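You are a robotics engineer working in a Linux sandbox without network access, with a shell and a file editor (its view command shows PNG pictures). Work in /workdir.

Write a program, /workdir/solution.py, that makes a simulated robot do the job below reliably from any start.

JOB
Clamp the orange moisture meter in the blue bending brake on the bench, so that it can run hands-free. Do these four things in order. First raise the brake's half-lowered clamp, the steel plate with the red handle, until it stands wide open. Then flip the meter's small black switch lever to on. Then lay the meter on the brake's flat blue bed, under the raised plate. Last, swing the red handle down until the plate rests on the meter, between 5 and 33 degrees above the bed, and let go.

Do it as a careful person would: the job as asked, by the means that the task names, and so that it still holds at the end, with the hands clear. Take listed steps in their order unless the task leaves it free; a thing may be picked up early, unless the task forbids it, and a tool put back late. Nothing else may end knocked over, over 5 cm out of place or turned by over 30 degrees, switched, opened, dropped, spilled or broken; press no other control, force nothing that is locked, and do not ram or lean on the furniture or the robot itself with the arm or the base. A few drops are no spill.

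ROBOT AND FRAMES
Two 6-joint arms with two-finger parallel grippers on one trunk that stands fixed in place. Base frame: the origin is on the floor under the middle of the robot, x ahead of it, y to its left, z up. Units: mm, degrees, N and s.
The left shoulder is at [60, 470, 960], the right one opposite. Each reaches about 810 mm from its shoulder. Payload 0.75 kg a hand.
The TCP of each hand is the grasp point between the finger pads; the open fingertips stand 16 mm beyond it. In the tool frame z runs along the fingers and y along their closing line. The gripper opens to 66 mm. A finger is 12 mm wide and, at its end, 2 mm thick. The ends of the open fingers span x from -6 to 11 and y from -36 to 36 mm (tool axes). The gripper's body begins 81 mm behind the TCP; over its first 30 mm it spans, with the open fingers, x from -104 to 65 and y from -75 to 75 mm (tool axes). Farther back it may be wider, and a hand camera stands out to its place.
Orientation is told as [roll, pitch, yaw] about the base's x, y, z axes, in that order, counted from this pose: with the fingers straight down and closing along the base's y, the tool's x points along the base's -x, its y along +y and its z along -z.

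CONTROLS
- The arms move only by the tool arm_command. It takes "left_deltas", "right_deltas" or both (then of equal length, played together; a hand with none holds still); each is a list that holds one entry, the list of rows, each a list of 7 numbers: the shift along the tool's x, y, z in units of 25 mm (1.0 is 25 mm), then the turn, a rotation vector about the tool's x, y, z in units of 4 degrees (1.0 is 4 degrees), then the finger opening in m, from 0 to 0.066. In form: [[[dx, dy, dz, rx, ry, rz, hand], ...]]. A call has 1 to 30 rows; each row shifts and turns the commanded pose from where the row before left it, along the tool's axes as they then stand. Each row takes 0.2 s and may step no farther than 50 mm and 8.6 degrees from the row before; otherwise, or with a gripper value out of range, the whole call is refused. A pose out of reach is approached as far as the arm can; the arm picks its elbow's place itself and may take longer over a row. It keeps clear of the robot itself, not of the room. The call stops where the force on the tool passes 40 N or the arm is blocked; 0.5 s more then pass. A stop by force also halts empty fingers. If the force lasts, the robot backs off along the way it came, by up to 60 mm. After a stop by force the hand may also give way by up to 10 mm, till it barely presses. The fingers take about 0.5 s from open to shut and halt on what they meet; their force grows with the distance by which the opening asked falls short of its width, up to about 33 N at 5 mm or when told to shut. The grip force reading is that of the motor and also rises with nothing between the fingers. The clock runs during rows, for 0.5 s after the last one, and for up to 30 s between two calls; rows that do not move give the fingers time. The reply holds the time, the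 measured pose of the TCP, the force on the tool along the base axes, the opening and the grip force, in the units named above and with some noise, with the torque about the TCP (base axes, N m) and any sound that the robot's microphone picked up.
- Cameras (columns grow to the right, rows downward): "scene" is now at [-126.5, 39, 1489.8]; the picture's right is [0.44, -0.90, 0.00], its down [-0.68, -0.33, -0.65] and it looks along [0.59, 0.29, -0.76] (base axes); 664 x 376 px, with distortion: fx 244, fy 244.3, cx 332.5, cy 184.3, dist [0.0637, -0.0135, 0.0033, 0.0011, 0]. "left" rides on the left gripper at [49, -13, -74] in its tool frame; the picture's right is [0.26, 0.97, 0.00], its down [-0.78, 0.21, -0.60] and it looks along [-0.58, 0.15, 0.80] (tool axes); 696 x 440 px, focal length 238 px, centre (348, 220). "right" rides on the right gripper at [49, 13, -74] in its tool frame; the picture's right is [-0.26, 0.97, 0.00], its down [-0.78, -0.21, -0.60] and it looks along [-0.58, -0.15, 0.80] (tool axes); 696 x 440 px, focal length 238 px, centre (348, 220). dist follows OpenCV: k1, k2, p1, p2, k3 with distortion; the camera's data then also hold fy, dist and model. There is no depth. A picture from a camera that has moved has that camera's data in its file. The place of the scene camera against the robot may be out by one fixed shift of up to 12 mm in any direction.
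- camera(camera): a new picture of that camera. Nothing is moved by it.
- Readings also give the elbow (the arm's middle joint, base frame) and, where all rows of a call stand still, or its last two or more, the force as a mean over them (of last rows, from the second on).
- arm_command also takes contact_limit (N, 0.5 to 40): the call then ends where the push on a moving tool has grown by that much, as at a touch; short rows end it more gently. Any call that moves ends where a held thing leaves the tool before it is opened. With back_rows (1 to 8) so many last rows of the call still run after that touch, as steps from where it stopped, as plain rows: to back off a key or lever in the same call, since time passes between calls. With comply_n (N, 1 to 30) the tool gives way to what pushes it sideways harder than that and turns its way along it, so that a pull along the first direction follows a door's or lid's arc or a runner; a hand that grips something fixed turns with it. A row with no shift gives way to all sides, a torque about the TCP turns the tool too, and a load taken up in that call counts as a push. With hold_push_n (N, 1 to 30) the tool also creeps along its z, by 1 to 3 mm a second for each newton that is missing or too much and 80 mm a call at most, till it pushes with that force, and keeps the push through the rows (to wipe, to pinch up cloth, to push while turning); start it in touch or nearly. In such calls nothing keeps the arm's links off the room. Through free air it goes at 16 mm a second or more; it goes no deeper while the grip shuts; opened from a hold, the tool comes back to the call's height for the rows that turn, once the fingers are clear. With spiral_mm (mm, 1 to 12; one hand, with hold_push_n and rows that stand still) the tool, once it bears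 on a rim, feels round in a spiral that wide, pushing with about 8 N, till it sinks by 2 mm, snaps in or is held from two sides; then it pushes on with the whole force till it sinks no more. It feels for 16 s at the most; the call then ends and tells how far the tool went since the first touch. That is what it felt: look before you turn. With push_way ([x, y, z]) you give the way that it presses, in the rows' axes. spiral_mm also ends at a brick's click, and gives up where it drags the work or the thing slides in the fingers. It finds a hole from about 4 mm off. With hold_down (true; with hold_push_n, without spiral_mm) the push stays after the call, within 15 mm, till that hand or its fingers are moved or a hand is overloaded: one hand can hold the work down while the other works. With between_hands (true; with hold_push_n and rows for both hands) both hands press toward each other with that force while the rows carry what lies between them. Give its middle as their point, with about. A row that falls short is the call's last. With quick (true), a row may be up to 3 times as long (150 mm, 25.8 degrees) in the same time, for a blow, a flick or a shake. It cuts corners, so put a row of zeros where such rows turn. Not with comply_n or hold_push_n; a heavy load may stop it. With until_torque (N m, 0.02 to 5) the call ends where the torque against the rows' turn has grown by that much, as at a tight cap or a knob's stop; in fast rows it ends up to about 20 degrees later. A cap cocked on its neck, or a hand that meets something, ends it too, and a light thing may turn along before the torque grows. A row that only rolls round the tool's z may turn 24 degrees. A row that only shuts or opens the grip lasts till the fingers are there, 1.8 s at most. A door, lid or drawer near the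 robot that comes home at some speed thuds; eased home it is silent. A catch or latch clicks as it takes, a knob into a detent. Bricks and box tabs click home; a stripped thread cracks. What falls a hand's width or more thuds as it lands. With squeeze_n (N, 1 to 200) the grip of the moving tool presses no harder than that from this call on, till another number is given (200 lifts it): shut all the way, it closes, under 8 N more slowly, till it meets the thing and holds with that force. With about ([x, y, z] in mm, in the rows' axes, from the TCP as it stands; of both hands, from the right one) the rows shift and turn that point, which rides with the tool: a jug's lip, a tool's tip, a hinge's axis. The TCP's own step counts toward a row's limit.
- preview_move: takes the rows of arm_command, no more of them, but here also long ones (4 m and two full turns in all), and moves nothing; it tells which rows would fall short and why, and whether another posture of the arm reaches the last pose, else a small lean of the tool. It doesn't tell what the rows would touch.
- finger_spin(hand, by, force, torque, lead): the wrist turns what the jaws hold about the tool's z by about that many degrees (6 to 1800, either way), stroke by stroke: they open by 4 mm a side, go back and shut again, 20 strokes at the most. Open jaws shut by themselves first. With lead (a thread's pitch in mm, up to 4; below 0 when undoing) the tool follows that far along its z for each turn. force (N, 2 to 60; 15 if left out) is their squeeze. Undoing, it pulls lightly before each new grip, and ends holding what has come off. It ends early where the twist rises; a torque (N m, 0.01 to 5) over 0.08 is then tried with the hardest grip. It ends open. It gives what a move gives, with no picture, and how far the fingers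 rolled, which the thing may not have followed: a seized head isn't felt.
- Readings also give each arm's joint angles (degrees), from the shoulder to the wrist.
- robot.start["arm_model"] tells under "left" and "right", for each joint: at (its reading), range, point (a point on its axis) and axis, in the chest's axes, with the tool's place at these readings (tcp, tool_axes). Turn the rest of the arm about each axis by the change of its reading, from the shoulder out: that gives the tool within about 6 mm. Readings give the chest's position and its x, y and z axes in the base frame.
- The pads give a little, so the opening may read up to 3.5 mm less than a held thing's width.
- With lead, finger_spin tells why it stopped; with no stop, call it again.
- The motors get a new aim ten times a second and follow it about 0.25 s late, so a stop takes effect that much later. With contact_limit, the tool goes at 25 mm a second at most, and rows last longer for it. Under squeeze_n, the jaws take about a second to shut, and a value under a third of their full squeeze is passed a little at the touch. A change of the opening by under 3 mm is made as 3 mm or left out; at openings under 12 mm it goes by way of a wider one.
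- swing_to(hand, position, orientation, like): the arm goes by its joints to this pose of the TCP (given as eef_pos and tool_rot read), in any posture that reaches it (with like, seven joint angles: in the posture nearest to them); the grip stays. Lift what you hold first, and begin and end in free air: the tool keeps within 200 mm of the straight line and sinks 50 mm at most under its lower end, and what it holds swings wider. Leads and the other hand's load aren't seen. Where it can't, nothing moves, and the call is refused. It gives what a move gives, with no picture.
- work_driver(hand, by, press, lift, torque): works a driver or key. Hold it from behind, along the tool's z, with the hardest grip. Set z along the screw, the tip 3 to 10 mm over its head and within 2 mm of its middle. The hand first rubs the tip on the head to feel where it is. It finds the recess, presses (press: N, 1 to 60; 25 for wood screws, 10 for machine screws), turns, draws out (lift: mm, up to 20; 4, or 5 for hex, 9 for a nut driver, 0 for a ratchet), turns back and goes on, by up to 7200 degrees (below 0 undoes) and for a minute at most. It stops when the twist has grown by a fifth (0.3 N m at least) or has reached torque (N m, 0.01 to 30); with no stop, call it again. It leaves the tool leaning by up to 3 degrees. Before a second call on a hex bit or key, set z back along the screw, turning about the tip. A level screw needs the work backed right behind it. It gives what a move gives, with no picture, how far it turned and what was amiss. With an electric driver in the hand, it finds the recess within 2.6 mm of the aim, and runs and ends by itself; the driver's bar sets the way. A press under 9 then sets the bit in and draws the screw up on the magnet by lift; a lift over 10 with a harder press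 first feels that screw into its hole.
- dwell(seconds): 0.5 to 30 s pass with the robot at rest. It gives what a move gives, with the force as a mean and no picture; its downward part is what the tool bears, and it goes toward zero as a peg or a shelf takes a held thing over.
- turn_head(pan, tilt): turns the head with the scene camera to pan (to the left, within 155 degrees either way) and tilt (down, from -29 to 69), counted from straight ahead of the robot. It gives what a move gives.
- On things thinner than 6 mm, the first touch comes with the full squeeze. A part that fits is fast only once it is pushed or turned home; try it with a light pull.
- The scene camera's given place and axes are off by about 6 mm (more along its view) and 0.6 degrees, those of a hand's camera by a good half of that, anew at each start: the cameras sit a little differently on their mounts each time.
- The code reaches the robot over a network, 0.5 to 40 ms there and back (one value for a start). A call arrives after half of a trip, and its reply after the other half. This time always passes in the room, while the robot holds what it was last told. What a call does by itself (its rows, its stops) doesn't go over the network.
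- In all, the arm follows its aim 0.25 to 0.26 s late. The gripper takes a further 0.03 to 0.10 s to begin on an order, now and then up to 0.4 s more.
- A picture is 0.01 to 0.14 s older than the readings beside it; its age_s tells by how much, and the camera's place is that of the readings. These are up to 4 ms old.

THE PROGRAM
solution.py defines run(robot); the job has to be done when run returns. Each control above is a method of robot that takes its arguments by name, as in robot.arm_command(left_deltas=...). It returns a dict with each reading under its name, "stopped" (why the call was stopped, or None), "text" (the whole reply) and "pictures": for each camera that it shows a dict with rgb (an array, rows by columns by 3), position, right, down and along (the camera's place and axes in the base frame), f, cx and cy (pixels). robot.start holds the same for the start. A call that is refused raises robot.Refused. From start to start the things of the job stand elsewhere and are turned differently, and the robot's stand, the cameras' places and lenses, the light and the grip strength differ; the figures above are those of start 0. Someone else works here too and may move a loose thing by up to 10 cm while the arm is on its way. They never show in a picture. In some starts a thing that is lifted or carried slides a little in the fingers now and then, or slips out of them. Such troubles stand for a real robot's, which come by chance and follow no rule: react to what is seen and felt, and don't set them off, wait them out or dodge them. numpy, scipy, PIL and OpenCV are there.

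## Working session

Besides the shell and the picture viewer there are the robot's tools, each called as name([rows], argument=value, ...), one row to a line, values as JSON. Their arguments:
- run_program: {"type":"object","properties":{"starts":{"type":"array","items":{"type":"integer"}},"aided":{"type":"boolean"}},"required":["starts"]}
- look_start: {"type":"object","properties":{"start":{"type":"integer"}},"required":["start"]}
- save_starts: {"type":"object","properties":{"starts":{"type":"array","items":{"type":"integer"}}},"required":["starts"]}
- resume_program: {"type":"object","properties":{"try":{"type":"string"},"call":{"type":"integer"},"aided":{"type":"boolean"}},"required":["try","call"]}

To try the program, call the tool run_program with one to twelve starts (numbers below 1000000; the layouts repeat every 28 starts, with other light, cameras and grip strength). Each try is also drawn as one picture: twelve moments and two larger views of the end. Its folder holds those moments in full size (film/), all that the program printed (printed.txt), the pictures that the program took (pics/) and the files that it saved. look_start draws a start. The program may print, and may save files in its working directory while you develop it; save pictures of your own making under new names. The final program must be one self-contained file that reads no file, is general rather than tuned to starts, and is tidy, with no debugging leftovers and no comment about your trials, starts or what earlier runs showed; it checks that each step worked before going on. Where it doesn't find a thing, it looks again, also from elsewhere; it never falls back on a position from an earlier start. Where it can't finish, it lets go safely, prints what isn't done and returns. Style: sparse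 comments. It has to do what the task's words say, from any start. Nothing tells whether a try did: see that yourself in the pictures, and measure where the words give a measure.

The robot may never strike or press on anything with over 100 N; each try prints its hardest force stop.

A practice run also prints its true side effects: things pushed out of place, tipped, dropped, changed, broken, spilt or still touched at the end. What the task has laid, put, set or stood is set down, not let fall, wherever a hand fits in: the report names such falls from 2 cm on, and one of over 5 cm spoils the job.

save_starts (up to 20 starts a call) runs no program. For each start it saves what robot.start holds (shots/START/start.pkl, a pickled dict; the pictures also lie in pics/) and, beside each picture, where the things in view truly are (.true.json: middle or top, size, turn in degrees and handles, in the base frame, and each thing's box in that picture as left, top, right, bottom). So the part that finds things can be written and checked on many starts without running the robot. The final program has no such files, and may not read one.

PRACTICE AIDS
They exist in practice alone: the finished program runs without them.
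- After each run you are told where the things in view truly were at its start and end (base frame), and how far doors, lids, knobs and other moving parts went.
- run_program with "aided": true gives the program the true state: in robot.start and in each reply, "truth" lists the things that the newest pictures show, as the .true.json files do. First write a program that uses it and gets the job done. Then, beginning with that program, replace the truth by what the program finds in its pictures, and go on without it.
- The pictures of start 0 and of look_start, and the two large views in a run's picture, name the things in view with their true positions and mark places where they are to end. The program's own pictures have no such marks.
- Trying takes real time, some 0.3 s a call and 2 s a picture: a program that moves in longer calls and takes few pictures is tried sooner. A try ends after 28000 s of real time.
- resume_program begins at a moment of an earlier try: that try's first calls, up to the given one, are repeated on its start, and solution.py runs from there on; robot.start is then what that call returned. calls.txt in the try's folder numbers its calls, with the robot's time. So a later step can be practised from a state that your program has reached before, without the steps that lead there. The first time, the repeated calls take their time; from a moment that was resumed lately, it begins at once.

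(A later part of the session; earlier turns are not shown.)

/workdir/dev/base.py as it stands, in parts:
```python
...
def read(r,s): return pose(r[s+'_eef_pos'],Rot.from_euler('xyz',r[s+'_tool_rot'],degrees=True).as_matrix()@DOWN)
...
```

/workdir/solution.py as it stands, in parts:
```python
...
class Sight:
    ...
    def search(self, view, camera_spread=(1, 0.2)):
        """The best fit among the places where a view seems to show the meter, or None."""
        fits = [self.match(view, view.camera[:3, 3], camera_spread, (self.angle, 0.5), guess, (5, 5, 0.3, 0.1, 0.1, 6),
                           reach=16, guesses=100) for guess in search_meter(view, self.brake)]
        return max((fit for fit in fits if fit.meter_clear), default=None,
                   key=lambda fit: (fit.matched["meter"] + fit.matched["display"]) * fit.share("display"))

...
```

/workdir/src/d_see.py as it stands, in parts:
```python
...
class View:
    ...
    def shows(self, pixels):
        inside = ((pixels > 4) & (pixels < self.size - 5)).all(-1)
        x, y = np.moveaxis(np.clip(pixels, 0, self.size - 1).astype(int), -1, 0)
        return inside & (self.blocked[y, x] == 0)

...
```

```bash
cd /workdir && cat src/a_geo.py src/d_see.py
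```

```text
"""Clamp the moisture meter in the bending brake.

Lengths are in mm and angles in degrees; a pose is a 4x4 matrix in the base frame.
The brake's frame lies on the bench top under the middle of the clamp's hinge: x along the
hinge, y toward the wall. The meter's frame lies under the middle of its case: y toward the pins.
"""
import collections
import itertools

import cv2
import numpy as np
from scipy.sparse.csgraph import dijkstra
from scipy.spatial.transform import Rotation

SIDES = ("left", "right")
DOWN = np.diag([-1.0, 1.0, -1.0])
UP = np.array([0.0, 0.0, 1.0])
OPEN = 66.0

BENCH_Z = 860.0
BENCH_CORNER = (-270.7, -296.0)
BED_Z = 100.0
GAUGE_PINS = np.array([(-50.0, -60.0, 104.0), (50.0, -60.0, 104.0)])
HINGE_Z = 121.0
CLAMP_OPEN = 85.0
BAR = np.array([0.0, -85.0, 59.0])
BAR_HALF, BAR_RADIUS = 94.5, 7.5
DISPLAY_Z = 28.8
LEVER_PIVOT, LEVER_LEAN = (0.0, -27.7, 30.0), 25.0


class Trouble(Exception):
    """A step can't be done or didn't work."""


# ---------------------------------------------------------------- geometry

def unit(v):
    v = np.asarray(v, float)
    return v / np.linalg.norm(v, axis=-1, keepdims=True)


def wrap(angle):
    return (angle + 180.0) % 360.0 - 180.0


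def pose(position=(0, 0, 0), axes=np.eye(3)):
    position, axes = np.asarray(position, float), np.asarray(axes, float)
    T = np.zeros(np.broadcast_shapes(position.shape[:-1], axes.shape[:-2]) + (4, 4))
    T[..., :3, :3], T[..., :3, 3], T[..., 3, 3] = axes, position, 1.0
    return T


def turn(axis, angle):
    """Rotation matrices about axis 0, 1 or 2."""
    angle = np.radians(np.asarray(angle, float))
    i, j = (axis + 1) % 3, (axis + 2) % 3
    R = np.zeros(angle.shape + (3, 3))
    R[..., axis, axis] = 1.0
    R[..., i, i] = R[..., j, j] = np.cos(angle)
    R[..., j, i] = np.sin(angle)
    R[..., i, j] = -np.sin(angle)
    return R


def from_vector(v):
    return Rotation.from_rotvec(v, degrees=True).as_matrix()


def to_vector(R):
    return Rotation.from_matrix(R).as_rotvec(degrees=True)


def inverse(T):
    return np.linalg.inv(T)


def apply(T, points):
    return np.asarray(points, float) @ np.swapaxes(T[..., :3, :3], -1, -2) + (
        T[..., None, :3, 3] if T.ndim > 2 else T[:3, 3])


def shifted(T, by):
    return pose(by) @ T


def yaw_of(T):
    return float(np.degrees(np.arctan2(T[1, 0], T[0, 0])))


def flat_pose(x, y, z, yaw):
    return pose([x, y, z], turn(2, yaw))


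def gap(A, B):
    """Distance and angle between two poses."""
    return np.linalg.norm(A[:3, 3] - B[:3, 3]), np.linalg.norm(to_vector(A[:3, :3].T @ B[:3, :3]))


def line(A, B, step=8.0):
    """Poses along the straight way from A to B, both included."""
    distance, angle = gap(A, B)
    t = np.linspace(0, 1, int(max(distance, 3 * angle) / step) + 2)[:, None]
    axes = A[:3, :3] @ from_vector(t * to_vector(A[:3, :3].T @ B[:3, :3]))
    return pose(A[:3, 3] + t * (B[:3, 3] - A[:3, 3]), axes)


def clamp_frame(angle):
    return pose([0, 0, HINGE_Z], turn(0, -np.asarray(angle, float)))


class Boxes:
    """A set of boxes, each given by a pose and its x, y and z spans in that pose."""

    def __init__(self, items):
        self.items = list(items)
        spans = np.array([s for _, s in self.items], float).reshape(-1, 3, 2)
        self.frames = np.array([T for T, _ in self.items]) @ pose(spans.mean(2))
        self.half = np.diff(spans)[..., 0] / 2

    def __add__(self, other):
        return Boxes(self.items + other.items)

    def moved(self, T):
        return Boxes((T @ F, spans) for F, spans in self.items)

    def distance(self, points):
        flat = points.reshape(-1, 3).astype(np.float32)
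        best = np.full(len(flat), np.inf, np.float32)
        for F, half in zip(inverse(self.frames).astype(np.float32), self.half.astype(np.float32)):
            d = np.abs(F[:3, :3] @ flat.T + F[:3, 3:]) - half[:, None]
            best = np.minimum(best, np.sqrt((np.maximum(d, 0) ** 2).sum(0)) + np.minimum(d.max(0), 0))
        return best.reshape(points.shape[:-1])

    def hides(self, eye, points):
        hidden = np.zeros(len(points), bool)
        for F, half in zip(inverse(self.frames), self.half - 0.4):
            start = apply(F, eye)
            way = apply(F, points) - start + 1e-9
            a, b = (-half - start) / way, (half - start) / way
            enter, leave = np.minimum(a, b).max(1), np.maximum(a, b).min(1)
            hidden |= (enter < leave) & (enter < 1) & (leave > 0)
        return hidden


def boxes(spans, T=np.eye(4)):
    return Boxes((T, s) for s in spans)


BRAKE_BODY = boxes([(-130, 130, -133, 13, 4, 100), (-130, 130, -197, -137.5, 89, 100),
                    (-130, -111.5, -14, 14, 100, 133), (111.5, 130, -14, 14, 100, 133),
                    (-155, -135, -147, -115.5, 4, 84), (135, 155, -147, -115.5, 4, 84),
                    (-169.3, 169.3, -154, 50, 0, 4)])
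CLAMP_PLATE = boxes([(-105, 105, -130, -73, -18, -7), (-103, -85, -94, 0, -7, 7.5), (85, 103, -94, 0, -7, 7.5)])
CLAMP_HANDLE = boxes([(-102, 102, -92.5, -77.5, 51.5, 66.5), (-102, -87, -92.5, -77.5, 7, 52), (87, 102, -92.5, -77.5, 7, 52)])
SURROUNDINGS = boxes([(-272, 1200, -297, 545, -200, 0), (-245, -202, 84, 176, 0, 640), (-252, 1200, 123, 140, 0, 700),
                      (-165, 1200, -20, 125, 408, 570), (135, 190, -295, -110, 90, 140), (-120, 1200, 140, 545, 0, 600)])
ROBOT_STAND = boxes([(-400, 160, -620, 620, 700, 890), (-400, -80, -200, 200, 890, 1700)])
METER_SOLID = boxes([(-28, 28, -65, 65, 0, 28), (-8, 8, -43, -12, 28, 57)])


# ---------------------------------------------------------------- pictures

SHAPE_SLACK = 0.3


class View:
    """A picture with its camera, and the colour maps that edges are sought in."""

    def __init__(self, picture):
        u, _, vt = np.linalg.svd(np.array([picture["right"], picture["down"], picture["along"]], float).T)
        self.camera = pose(picture["position"], u @ vt)
        self.focus = np.array([picture["f"], picture.get("fy", picture["f"])])
        self.centre = np.array([picture["cx"], picture["cy"]])
        self.dist = np.array(picture.get("dist", np.zeros(5)), float)
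        self.rgb = cv2.GaussianBlur(np.asarray(picture["rgb"], np.float32), (0, 0), 0.7)
        self.size = np.array(self.rgb.shape[1::-1])
        self.blocked = np.zeros(self.rgb.shape[:2], np.uint8)
        r, g, b = np.moveaxis(np.log(self.rgb + 12), 2, 0)
        root = np.sqrt(self.rgb + 4)
        self.maps = {"any": np.dstack([g, 2 * (b - r)]) / 0.25,
                     "light": g / 0.25,
                     "blue": (b - r) / 0.25,
                     "red": (r - g - np.abs(g - b)) / 0.2,
                     "orange": (root[..., 0] - root[..., 1]) / 0.6}

    def project(self, points):
        """Pixels of points given in the camera's frame."""
        xy = points[..., :2] / np.maximum(points[..., 2:], 1.0)
        x, y = np.moveaxis(np.clip(xy, -1.9, 1.9), -1, 0)
        k1, k2, p1, p2, k3 = self.dist
        r2 = x * x + y * y
        radial = 1 + r2 * (k1 + r2 * (k2 + r2 * k3))
        bent = [x * radial + 2 * p1 * x * y + p2 * (r2 + 2 * x * x), y * radial + p1 * (r2 + 2 * y * y) + 2 * p2 * x * y]
        return np.stack(bent, -1) * self.focus + self.centre

    def on_plane(self, pixels, height):
        """Where the rays through these pixels meet a level plane."""
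        K = np.array([[self.focus[0], 0, self.centre[0]], [0, self.focus[1], self.centre[1]], [0, 0, 1]])
        xy = cv2.undistortPoints(np.asarray(pixels, float).reshape(-1, 1, 2), K, self.dist)[:, 0]
        rays = np.c_[xy, np.ones(len(xy))] @ self.camera[:3, :3].T
        return self.camera[:3, 3] + rays * (height - self.camera[2, 3]) / np.minimum(rays[:, 2:], -1e-3)

    def shows(self, pixels):
        inside = ((pixels > 4) & (pixels < self.size - 5)).all(-1)
        x, y = np.moveaxis(np.clip(pixels, 0, self.size - 1).astype(int), -1, 0)
        return inside & (self.blocked[y, x] == 0)

    def sample(self, image, pixels):
        flat = pixels.reshape(-1, pixels.shape[-2], 2).astype(np.float32)
        out = cv2.remap(image, flat, None, cv2.INTER_LINEAR, borderMode=cv2.BORDER_REPLICATE)
        return out.reshape(pixels.shape[:-1] + (-1,))

    def edges(self, kind, pixels, normals, reach, keep=5):
        """Offsets along the normals, and strengths, of the clearest steps down in a colour map."""
        offsets = np.arange(-reach - 1.5, reach + 1.6, 0.5)
        spots = pixels[:, None] + offsets[:, None] * normals[:, None]
        colour = self.sample(self.maps[kind], spots)
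        step = colour[:, :-4] - colour[:, 4:]
        step = np.linalg.norm(step, axis=2) if kind == "any" else step[..., 0]
        a, b, c = step[:, :-2], step[:, 1:-1], step[:, 2:]
        offsets = offsets[3:-3] + 0.25 * (c - a) / np.maximum(2 * b - a - c, 1e-6)
        strength = np.where((b >= a) & (b > c) & (b > 0.2) & self.shows(spots[:, 3:-3]), np.tanh(b), 0)
        best = np.argsort(-strength, axis=1)[:, :keep]
        return np.take_along_axis(np.clip(offsets, -99, 99), best, 1), np.take_along_axis(strength, best, 1)


# An outline gives, for an eye in its own frame, points with their tangent steps and outward directions.

def segment(a, b, outward, step):
    a, b = np.asarray(a, float), np.asarray(b, float)
    count = max(1, int(np.linalg.norm(b - a) / step))
    points = a + (np.arange(count)[:, None] + 0.5) / count * (b - a)
    return np.stack(np.broadcast_arrays(points, (b - a) / count, outward), 1)


def box_edges(solid, step):
    parts = []
    for F, half in zip(solid.frames, solid.half):
        for axis, s, t in itertools.product(range(3), (-1, 1), (-1, 1)):
            side, along = np.roll([0, s, t], axis), np.roll([1, 0, 0], axis)
            parts.append(segment(*apply(F, [(side - along) * half, (side + along) * half]), F[:3, :3] @ side, step))
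    return np.concatenate(parts)


def frame_edges(x, y0, y1, z, step):
    corners = np.array([(-x, y0, z), (x, y0, z), (x, y1, z), (-x, y1, z)], float)
    return np.concatenate([segment(a, b, unit(np.cross(UP, b - a)), step)
                           for a, b in zip(corners, np.roll(corners, -1, 0))])


def sharp(edges):
    return lambda eye: edges


def rounded(edges, radius):
    """The silhouette of tubes round these edges; of only their outer quarter, where they have an outside."""
    centre, step, outward = np.moveaxis(edges, 1, 0)
    tangent = unit(step)

    def outline(eye):
        toward = eye - centre
        toward -= tangent * (toward * tangent).sum(1, keepdims=True)
        lean = np.minimum(radius / np.linalg.norm(toward, axis=1, keepdims=True), 1)
        normals = [lean * unit(toward) + way * np.sqrt(1 - lean ** 2) * np.cross(tangent, unit(toward)) for way in (-1, 1)]
        return np.concatenate([np.stack([centre + radius * n, step, n], 1)[(n * outward).min(1) >= 0] for n in normals])
    return outline


class Fit:
    """Finds the values at which the outlines of some things lie on a picture's edges.

    things maps a name to (outline, colour map) pairs. arrange(values) gives the camera's pose and
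    each thing's pose; solids maps names to the boxes that hide what lies behind them.
    """

    def __init__(self, view, things, solids, arrange, start, spread, reach=30, guesses=150):
        self.view, self.things, self.solids, self.arrange = view, things, solids, arrange
        self.start, self.spread = np.array(start, float), np.array(spread, float)
        self.values = self.start.copy()
        rng = np.random.default_rng(0)
        rounds = ((reach, guesses, 1.0, (reach / 5, reach / 8, 3, 2, 1.5)), (reach / 3, guesses // 5, 0.25, (3, 2, 1.5, 1.2)),
                  (4, 1, 0, (1.5, 1.2, 1.0)), (3, 1, 0, (1.0, 1.0)))
        for reach, count, scatter, blurs in rounds:
            trials = rng.normal(size=(max(count, 1), len(self.spread))) * scatter
            trials[0] = 0
            self.refine(reach, trials, blurs)

    def gather(self, reach):
        view = self.view
        camera, poses = self.arrange(self.values)
        nudged = [self.arrange(self.values + 0.01 * d) for d in np.diag(self.spread)]
        solid = [item for name, boxes in self.solids.items() for item in boxes.moved(poses[name]).items]
        found = []
        for name, outlines in self.things.items():
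            T = inverse(camera) @ poses[name]
            for outline, kind in outlines:
                point, step, outward = np.moveaxis(outline(inverse(T)[:3, 3]), 1, 0)
                seen = view.shows(view.project(apply(T, point))) & (apply(T, point)[:, 2] > 25)
                if solid:
                    seen &= ~Boxes(solid).hides(camera[:3, 3], apply(poses[name], point))
                if not seen.any():
                    continue
                point, step, outward = point[seen], step[seen], outward[seen]
                pixel = view.project(apply(T, point))
                along = view.project(apply(T, point + step)) - pixel
                normal = unit(along[:, ::-1] * [1, -1] + 1e-9)
                normal *= np.sign(((view.project(apply(T, point + outward)) - pixel) * normal).sum(1) + 1e-9)[:, None]
                slope = [((view.project(apply(inverse(c) @ p[name], point)) - pixel) * normal).sum(1) * 100 for c, p in nudged]
                weight = np.minimum(np.linalg.norm(along, axis=1) / 4, 1.5)
                slack = np.hypot(1, SHAPE_SLACK * view.focus[0] / apply(T, point)[:, 2:])
                offsets, strengths = view.edges(kind, pixel, normal, reach)
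                found.append((np.full(len(point), name), weight, np.transpose(slope) / slack, offsets / slack, strengths))
        return [np.concatenate(column) for column in zip(*found)]

    def refine(self, reach, trials, blurs):
        self.seen, self.matched = dict.fromkeys(self.things, 0.0), dict.fromkeys(self.things, 0.0)
        self.score = self.surprise = 0.0
        found = self.gather(reach)
        if not found:
            return
        names, weight, slope, offsets, strengths = found
        gone = (self.values - self.start) / self.spread
        for blur in (*blurs, blurs[-1]):
            likely = strengths * np.exp(-0.5 * ((offsets - (trials @ slope.T)[..., None]) / blur) ** 2)
            target, match = offsets[np.arange(len(offsets)), likely.argmax(2)], likely.max(2) * weight
            score = 0.4 * match.sum(1) - 0.5 * ((trials + gone) ** 2).sum(1)
            pull = match[..., None] * slope / blur ** 2
            information = np.swapaxes(pull, 1, 2) @ slope + np.eye(len(gone))
            trials = np.linalg.solve(information, ((pull * target[..., None]).sum(1) - gone)[..., None])[..., 0]
        best = score.argmax()
        self.values = self.values + trials[best] * self.spread
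        self.score = score[best]
        self.surprise = 0.5 * ((trials[best] + gone) ** 2).sum()
        for name in self.things:
            self.seen[name], self.matched[name] = weight[names == name].sum(), match[best, names == name].sum()

    def share(self, name):
        return self.matched[name] / max(self.seen[name], 1e-6)

    def clear(self, name, length=40.0, share=0.5):
        return self.seen[name] > length and self.share(name) > share
```

```bash
cd /workdir && cat src/e_find.py; python3 dev/build.py; python3 - <<'E'
import ast,re,collections
s=open('/workdir/solution.py').read(); t=ast.parse(s)
words=collections.Counter(re.findall(r'[A-Za-z_]\w*',s))
names=set()
for n in ast.walk(t):
    if isinstance(n,(ast.FunctionDef,ast.ClassDef)): names.add(n.name)
    if isinstance(n,ast.Name) and isinstance(n.ctx,ast.Store): names.add(n.id)
    if isinstance(n,ast.Attribute) and isinstance(n.ctx,ast.Store): names.add(n.attr)
    if isinstance(n,ast.alias): names.add((n.asname or n.name).split('.')[0])
    if isinstance(n,ast.arg): names.add(n.arg)
print('used once:',[n for n in names if words[n]<2])
print([l for l in s.split('\n') if re.search(r'open\(|truth|pickle|np\.load|imwrite|print\(',l)])
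print(len(s.split('\n')),max(map(len,s.split('\n'))))
E
python3 -m pyflakes solution.py 2>&1 | head
```

```text
# ---------------------------------------------------------------- shapes

FINGER = np.array([(8.6, 33.2, 16.0), (-1.3, 33.0, 16.0), (-20.0, 37.7, -40.0), (17.4, 49.4, -25.0)])


def finger_corners(opening):
    """Each finger's two tip corners, then a point on its inner edge and one on its outer ridge."""
    return [(FINGER + [0, (opening - OPEN) / 2, 0]) * [1, way, 1] for way in (-1, 1)]


def finger_outline():
    return sharp(np.concatenate([
        part for a, b, c, d in finger_corners(OPEN)
        for part in (segment(a, b, UP, 2), segment(b, c, [-1, 0, 0], 3), segment(a, d, [0, np.sign(a[1]), 0.5], 2))]))


def handle_outline(step):
    x, (_, y, z) = BAR_HALF, BAR
    tubes = [((15 - x, y, z), (x - 15, y, z)), ((-x, y, 14), (-x, y, z - 14)), ((x, y, 14), (x, y, z - 14))]
    return rounded(np.concatenate([segment(a, b, np.zeros(3), step) for a, b in tubes]), BAR_RADIUS)


OUTLINES = {
    "bench": [(sharp(segment((*BENCH_CORNER, 0), (150, BENCH_CORNER[1], 0), [0, -1, 0], 5)), "any"),
              (sharp(segment((*BENCH_CORNER, 0), (BENCH_CORNER[0], 60, 0), [-1, 0, 0], 5)), "any")],
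    "brake": [(sharp(box_edges(BRAKE_BODY, 5)), "any")],
    "clamp": [(sharp(box_edges(CLAMP_PLATE, 6)), "any"), (handle_outline(3), "red")],
    "meter": [(rounded(box_edges(boxes([(-20.4, 20.4, -57.8, 57.8, 7.4, 20.2)]), 2.5), 7.45), "orange")],
    "display": [(sharp(frame_edges(24.0, 15.6, 45.3, DISPLAY_Z, 2)), "orange")]}
SOLIDS = {"brake": BRAKE_BODY + Boxes(SURROUNDINGS.items[1:]),
          "clamp": CLAMP_PLATE + Boxes((T, np.add(spans, [2.3, -2.3] * 3)) for T, spans in CLAMP_HANDLE.items),
          "meter": boxes([(-23, 23, -60, 60, 0, 27)])}


# ---------------------------------------------------------------- searching

def colour_at(view, image, points):
    """A map's values at points of the room, and which of these the picture shows."""
    local = apply(inverse(view.camera), points.reshape(-1, 3)).reshape(points.shape)
    pixels = view.project(local)
    return view.sample(image, pixels)[..., 0], view.shows(pixels) & (local[..., 2] > 25)


def search_brake(view):
    """The place and clamp angle at which the bed looks bluest and the handle reddest."""
    blue, red = (np.clip(view.maps[kind] / 2, 0, 1) for kind in ("blue", "red"))
    bed = np.array([(x, y, BED_Z) for x in (-118, -60, 0, 60, 118) for y in (-187, -150, -115)], float)
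    beside = np.array([(x, -212, BED_Z) for x in (-110, -55, 0, 55, 110)] + [(x, -175, BED_Z) for x in (-150, 150)], float)
    bar = BAR + np.outer(np.linspace(-80, 80, 5), [1, 0, 0])
    x, y, yaw = np.mgrid[330:900:8, -250:520:8, -24:25:8].reshape(3, -1)
    places = pose(np.c_[x, y, np.full(len(x), BENCH_Z)], turn(2, yaw))

    def mean(image, points):
        chunks = [np.prod(colour_at(view, image, apply(part, points)), 0).mean(1)
                  for part in np.array_split(places, len(places) // 20000 + 1)]
        return np.concatenate(chunks)

    score = mean(blue, bed) - 0.7 * mean(blue, beside)
    keep = np.argsort(-score)[:400]
    places, score = places[keep], score[keep]
    angles = np.arange(0.0, 86.0, 5.0)
    total = score + 0.4 * np.array([mean(cv2.dilate(red, np.ones((3, 3))), apply(clamp_frame(a), bar)) for a in angles])
    i, j = np.unravel_index(total.argmax(), total.shape)
    return places[j], angles[i], total[i, j]


def search_meter(view, brake, count=3):
    """The likeliest poses of an orange case with a grey display on the bench or on the bed."""
    root = np.sqrt(view.rgb + 4)
    orange = np.clip(np.minimum(root[..., 0] - root[..., 1], 2 * (root[..., 1] - root[..., 2])), 0, 3.5)
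    cell = 3.0
    y, x = np.mgrid[-380:140:cell, -360:330:cell]
    v, u = np.mgrid[-30:31, -30:31] * cell
    walls = SOLIDS["brake"].moved(brake)
    found = []
    for level, allowed in ((0.0, (x > -290) & (y > -315) & ((np.abs(x) > 140) | (y < -150))),
                           (BED_Z, (np.abs(x) < 145) & (y > -215) & (y < -20))):
        points = apply(brake, np.dstack([x, y, np.full(x.shape, level + 24)]))
        colour, seen = colour_at(view, orange, points)
        seen = (seen & ~walls.hides(view.camera[:3, 3], points.reshape(-1, 3)).reshape(x.shape)).astype(np.float32)

        def mean(mask):
            mask = mask.astype(np.float32) / mask.sum()
            share = cv2.filter2D(seen, -1, mask)
            return cv2.filter2D(colour * seen, -1, mask) / np.maximum(share, 1e-3), share

        for yaw in range(-180, 180, 8):
            across, along, _ = np.moveaxis(np.dstack([u, v, 0 * u]) @ turn(2, yaw), 2, 0)
            inside = (np.abs(across) < 26) & (np.abs(along) < 63)
            around = (np.abs(across) < 46) & (np.abs(along) < 83) & ((np.abs(across) > 33) | (np.abs(along) > 70))
            (case, shown), (rim, _) = mean(inside & (np.abs(along - 30) > 17)), mean(around)
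            display, display_shown = mean((np.abs(across) < 20) & (np.abs(along - 30) < 11))
            score = (case - rim + 0.3 * (case - display) * display_shown) * np.minimum(shown / 0.8, 1) * allowed
            i = np.unravel_index(score.argmax(), score.shape)
            found.append((score[i], brake @ flat_pose(x[i], y[i], level, yaw)))
    best = []
    for score, T in sorted(found, key=lambda item: -item[0]):
        if score > 0.45 and all(gap(T, other)[0] > 25 or gap(T, other)[1] > 40 for other in best):
            best.append(T)
    return best[:count]


def shows_digits(view, meter):
    """Whether the display is lit; None where the view doesn't tell."""
    y, x = np.mgrid[22:40, -18:19]
    points = apply(meter, np.dstack([x, y, np.full(x.shape, DISPLAY_Z)]))
    light, seen = colour_at(view, view.maps["light"], points)
    seen &= ~boxes([(-11, 11, -46, -9, 28, 61)], meter).hides(view.camera[:3, 3], points.reshape(-1, 3)).reshape(x.shape)
    top, bottom = view.project(apply(inverse(view.camera), points[[0, -1], 18]))
    if seen.mean() < 0.35 or np.linalg.norm(top - bottom) < 14:
        return None
    ink = cv2.morphologyEx(light, cv2.MORPH_BLACKHAT, np.ones((7, 7)))[seen]
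    glare = np.percentile(colour_at(view, view.rgb[..., 1], points)[0][seen], 95) > 230
    return True if np.percentile(ink, 85) > 0.7 else False if np.percentile(ink, 95) < 0.3 and not glare else None


def nudged(T, values):
    """A pose shifted by three values and turned by three more about its own origin."""
    return pose(T[:3, 3] + values[:3], from_vector(values[3:6]) @ T[:3, :3])


def nudge_about(pivot, values):
    return nudged(pose(pivot), values) @ pose(-pivot)


def slid(T, values):
    return pose(T[:3, 3] + values[:3], turn(2, values[3]) @ T[:3, :3])
used once: ['__add__', 'on_plane']
['            print(f"Putting the meter back: {trouble}.")', '                print(f"Trying again: {trouble}.")', '                print(f"The hands are not clear: {further}.")', '        print(f"Stopped because {trouble}. Not done: {\', \'.join(step for step, done in steps.items() if not done)}.")', '        print(f"Done: the meter is on, and the plate rests on it at {job.sight.angle:.0f} degrees.")']
1614 137
python3.13: No module named pyflakes
```

```bash
cd /workdir && python3 - <<'E'
import re
p='src/d_see.py'; s=open(p).read()
a=s.index('    def on_plane'); b=s.index('    def shows(')
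open(p,'w').write(s[:a]+s[b:])
E
python3 dev/build.py && python3 -c "
import ast;ast.parse(open('/workdir/solution.py').read());import solution;print('ok')" && rm -rf dev/src_032 && cp -r src dev/src_032 && md5sum solution.py && wc -l solution.py && tail -12 solution.py
```

```text
ok
674fcf067ea4c3d1e8ae7ecbb4be021c  solution.py
1606 solution.py
                 "laying the meter on the bed": self.laid(), "lowering the plate onto the meter": False}
        print(f"Stopped because {trouble}. Not done: {', '.join(step for step, done in steps.items() if not done)}.")


def run(robot):
    job = Job(robot)
    try:
        job.do()
    except Trouble as trouble:
        job.give_up(trouble)
    else:
        print(f"Done: the meter is on, and the plate rests on it at {job.sight.angle:.0f} degrees.")
```

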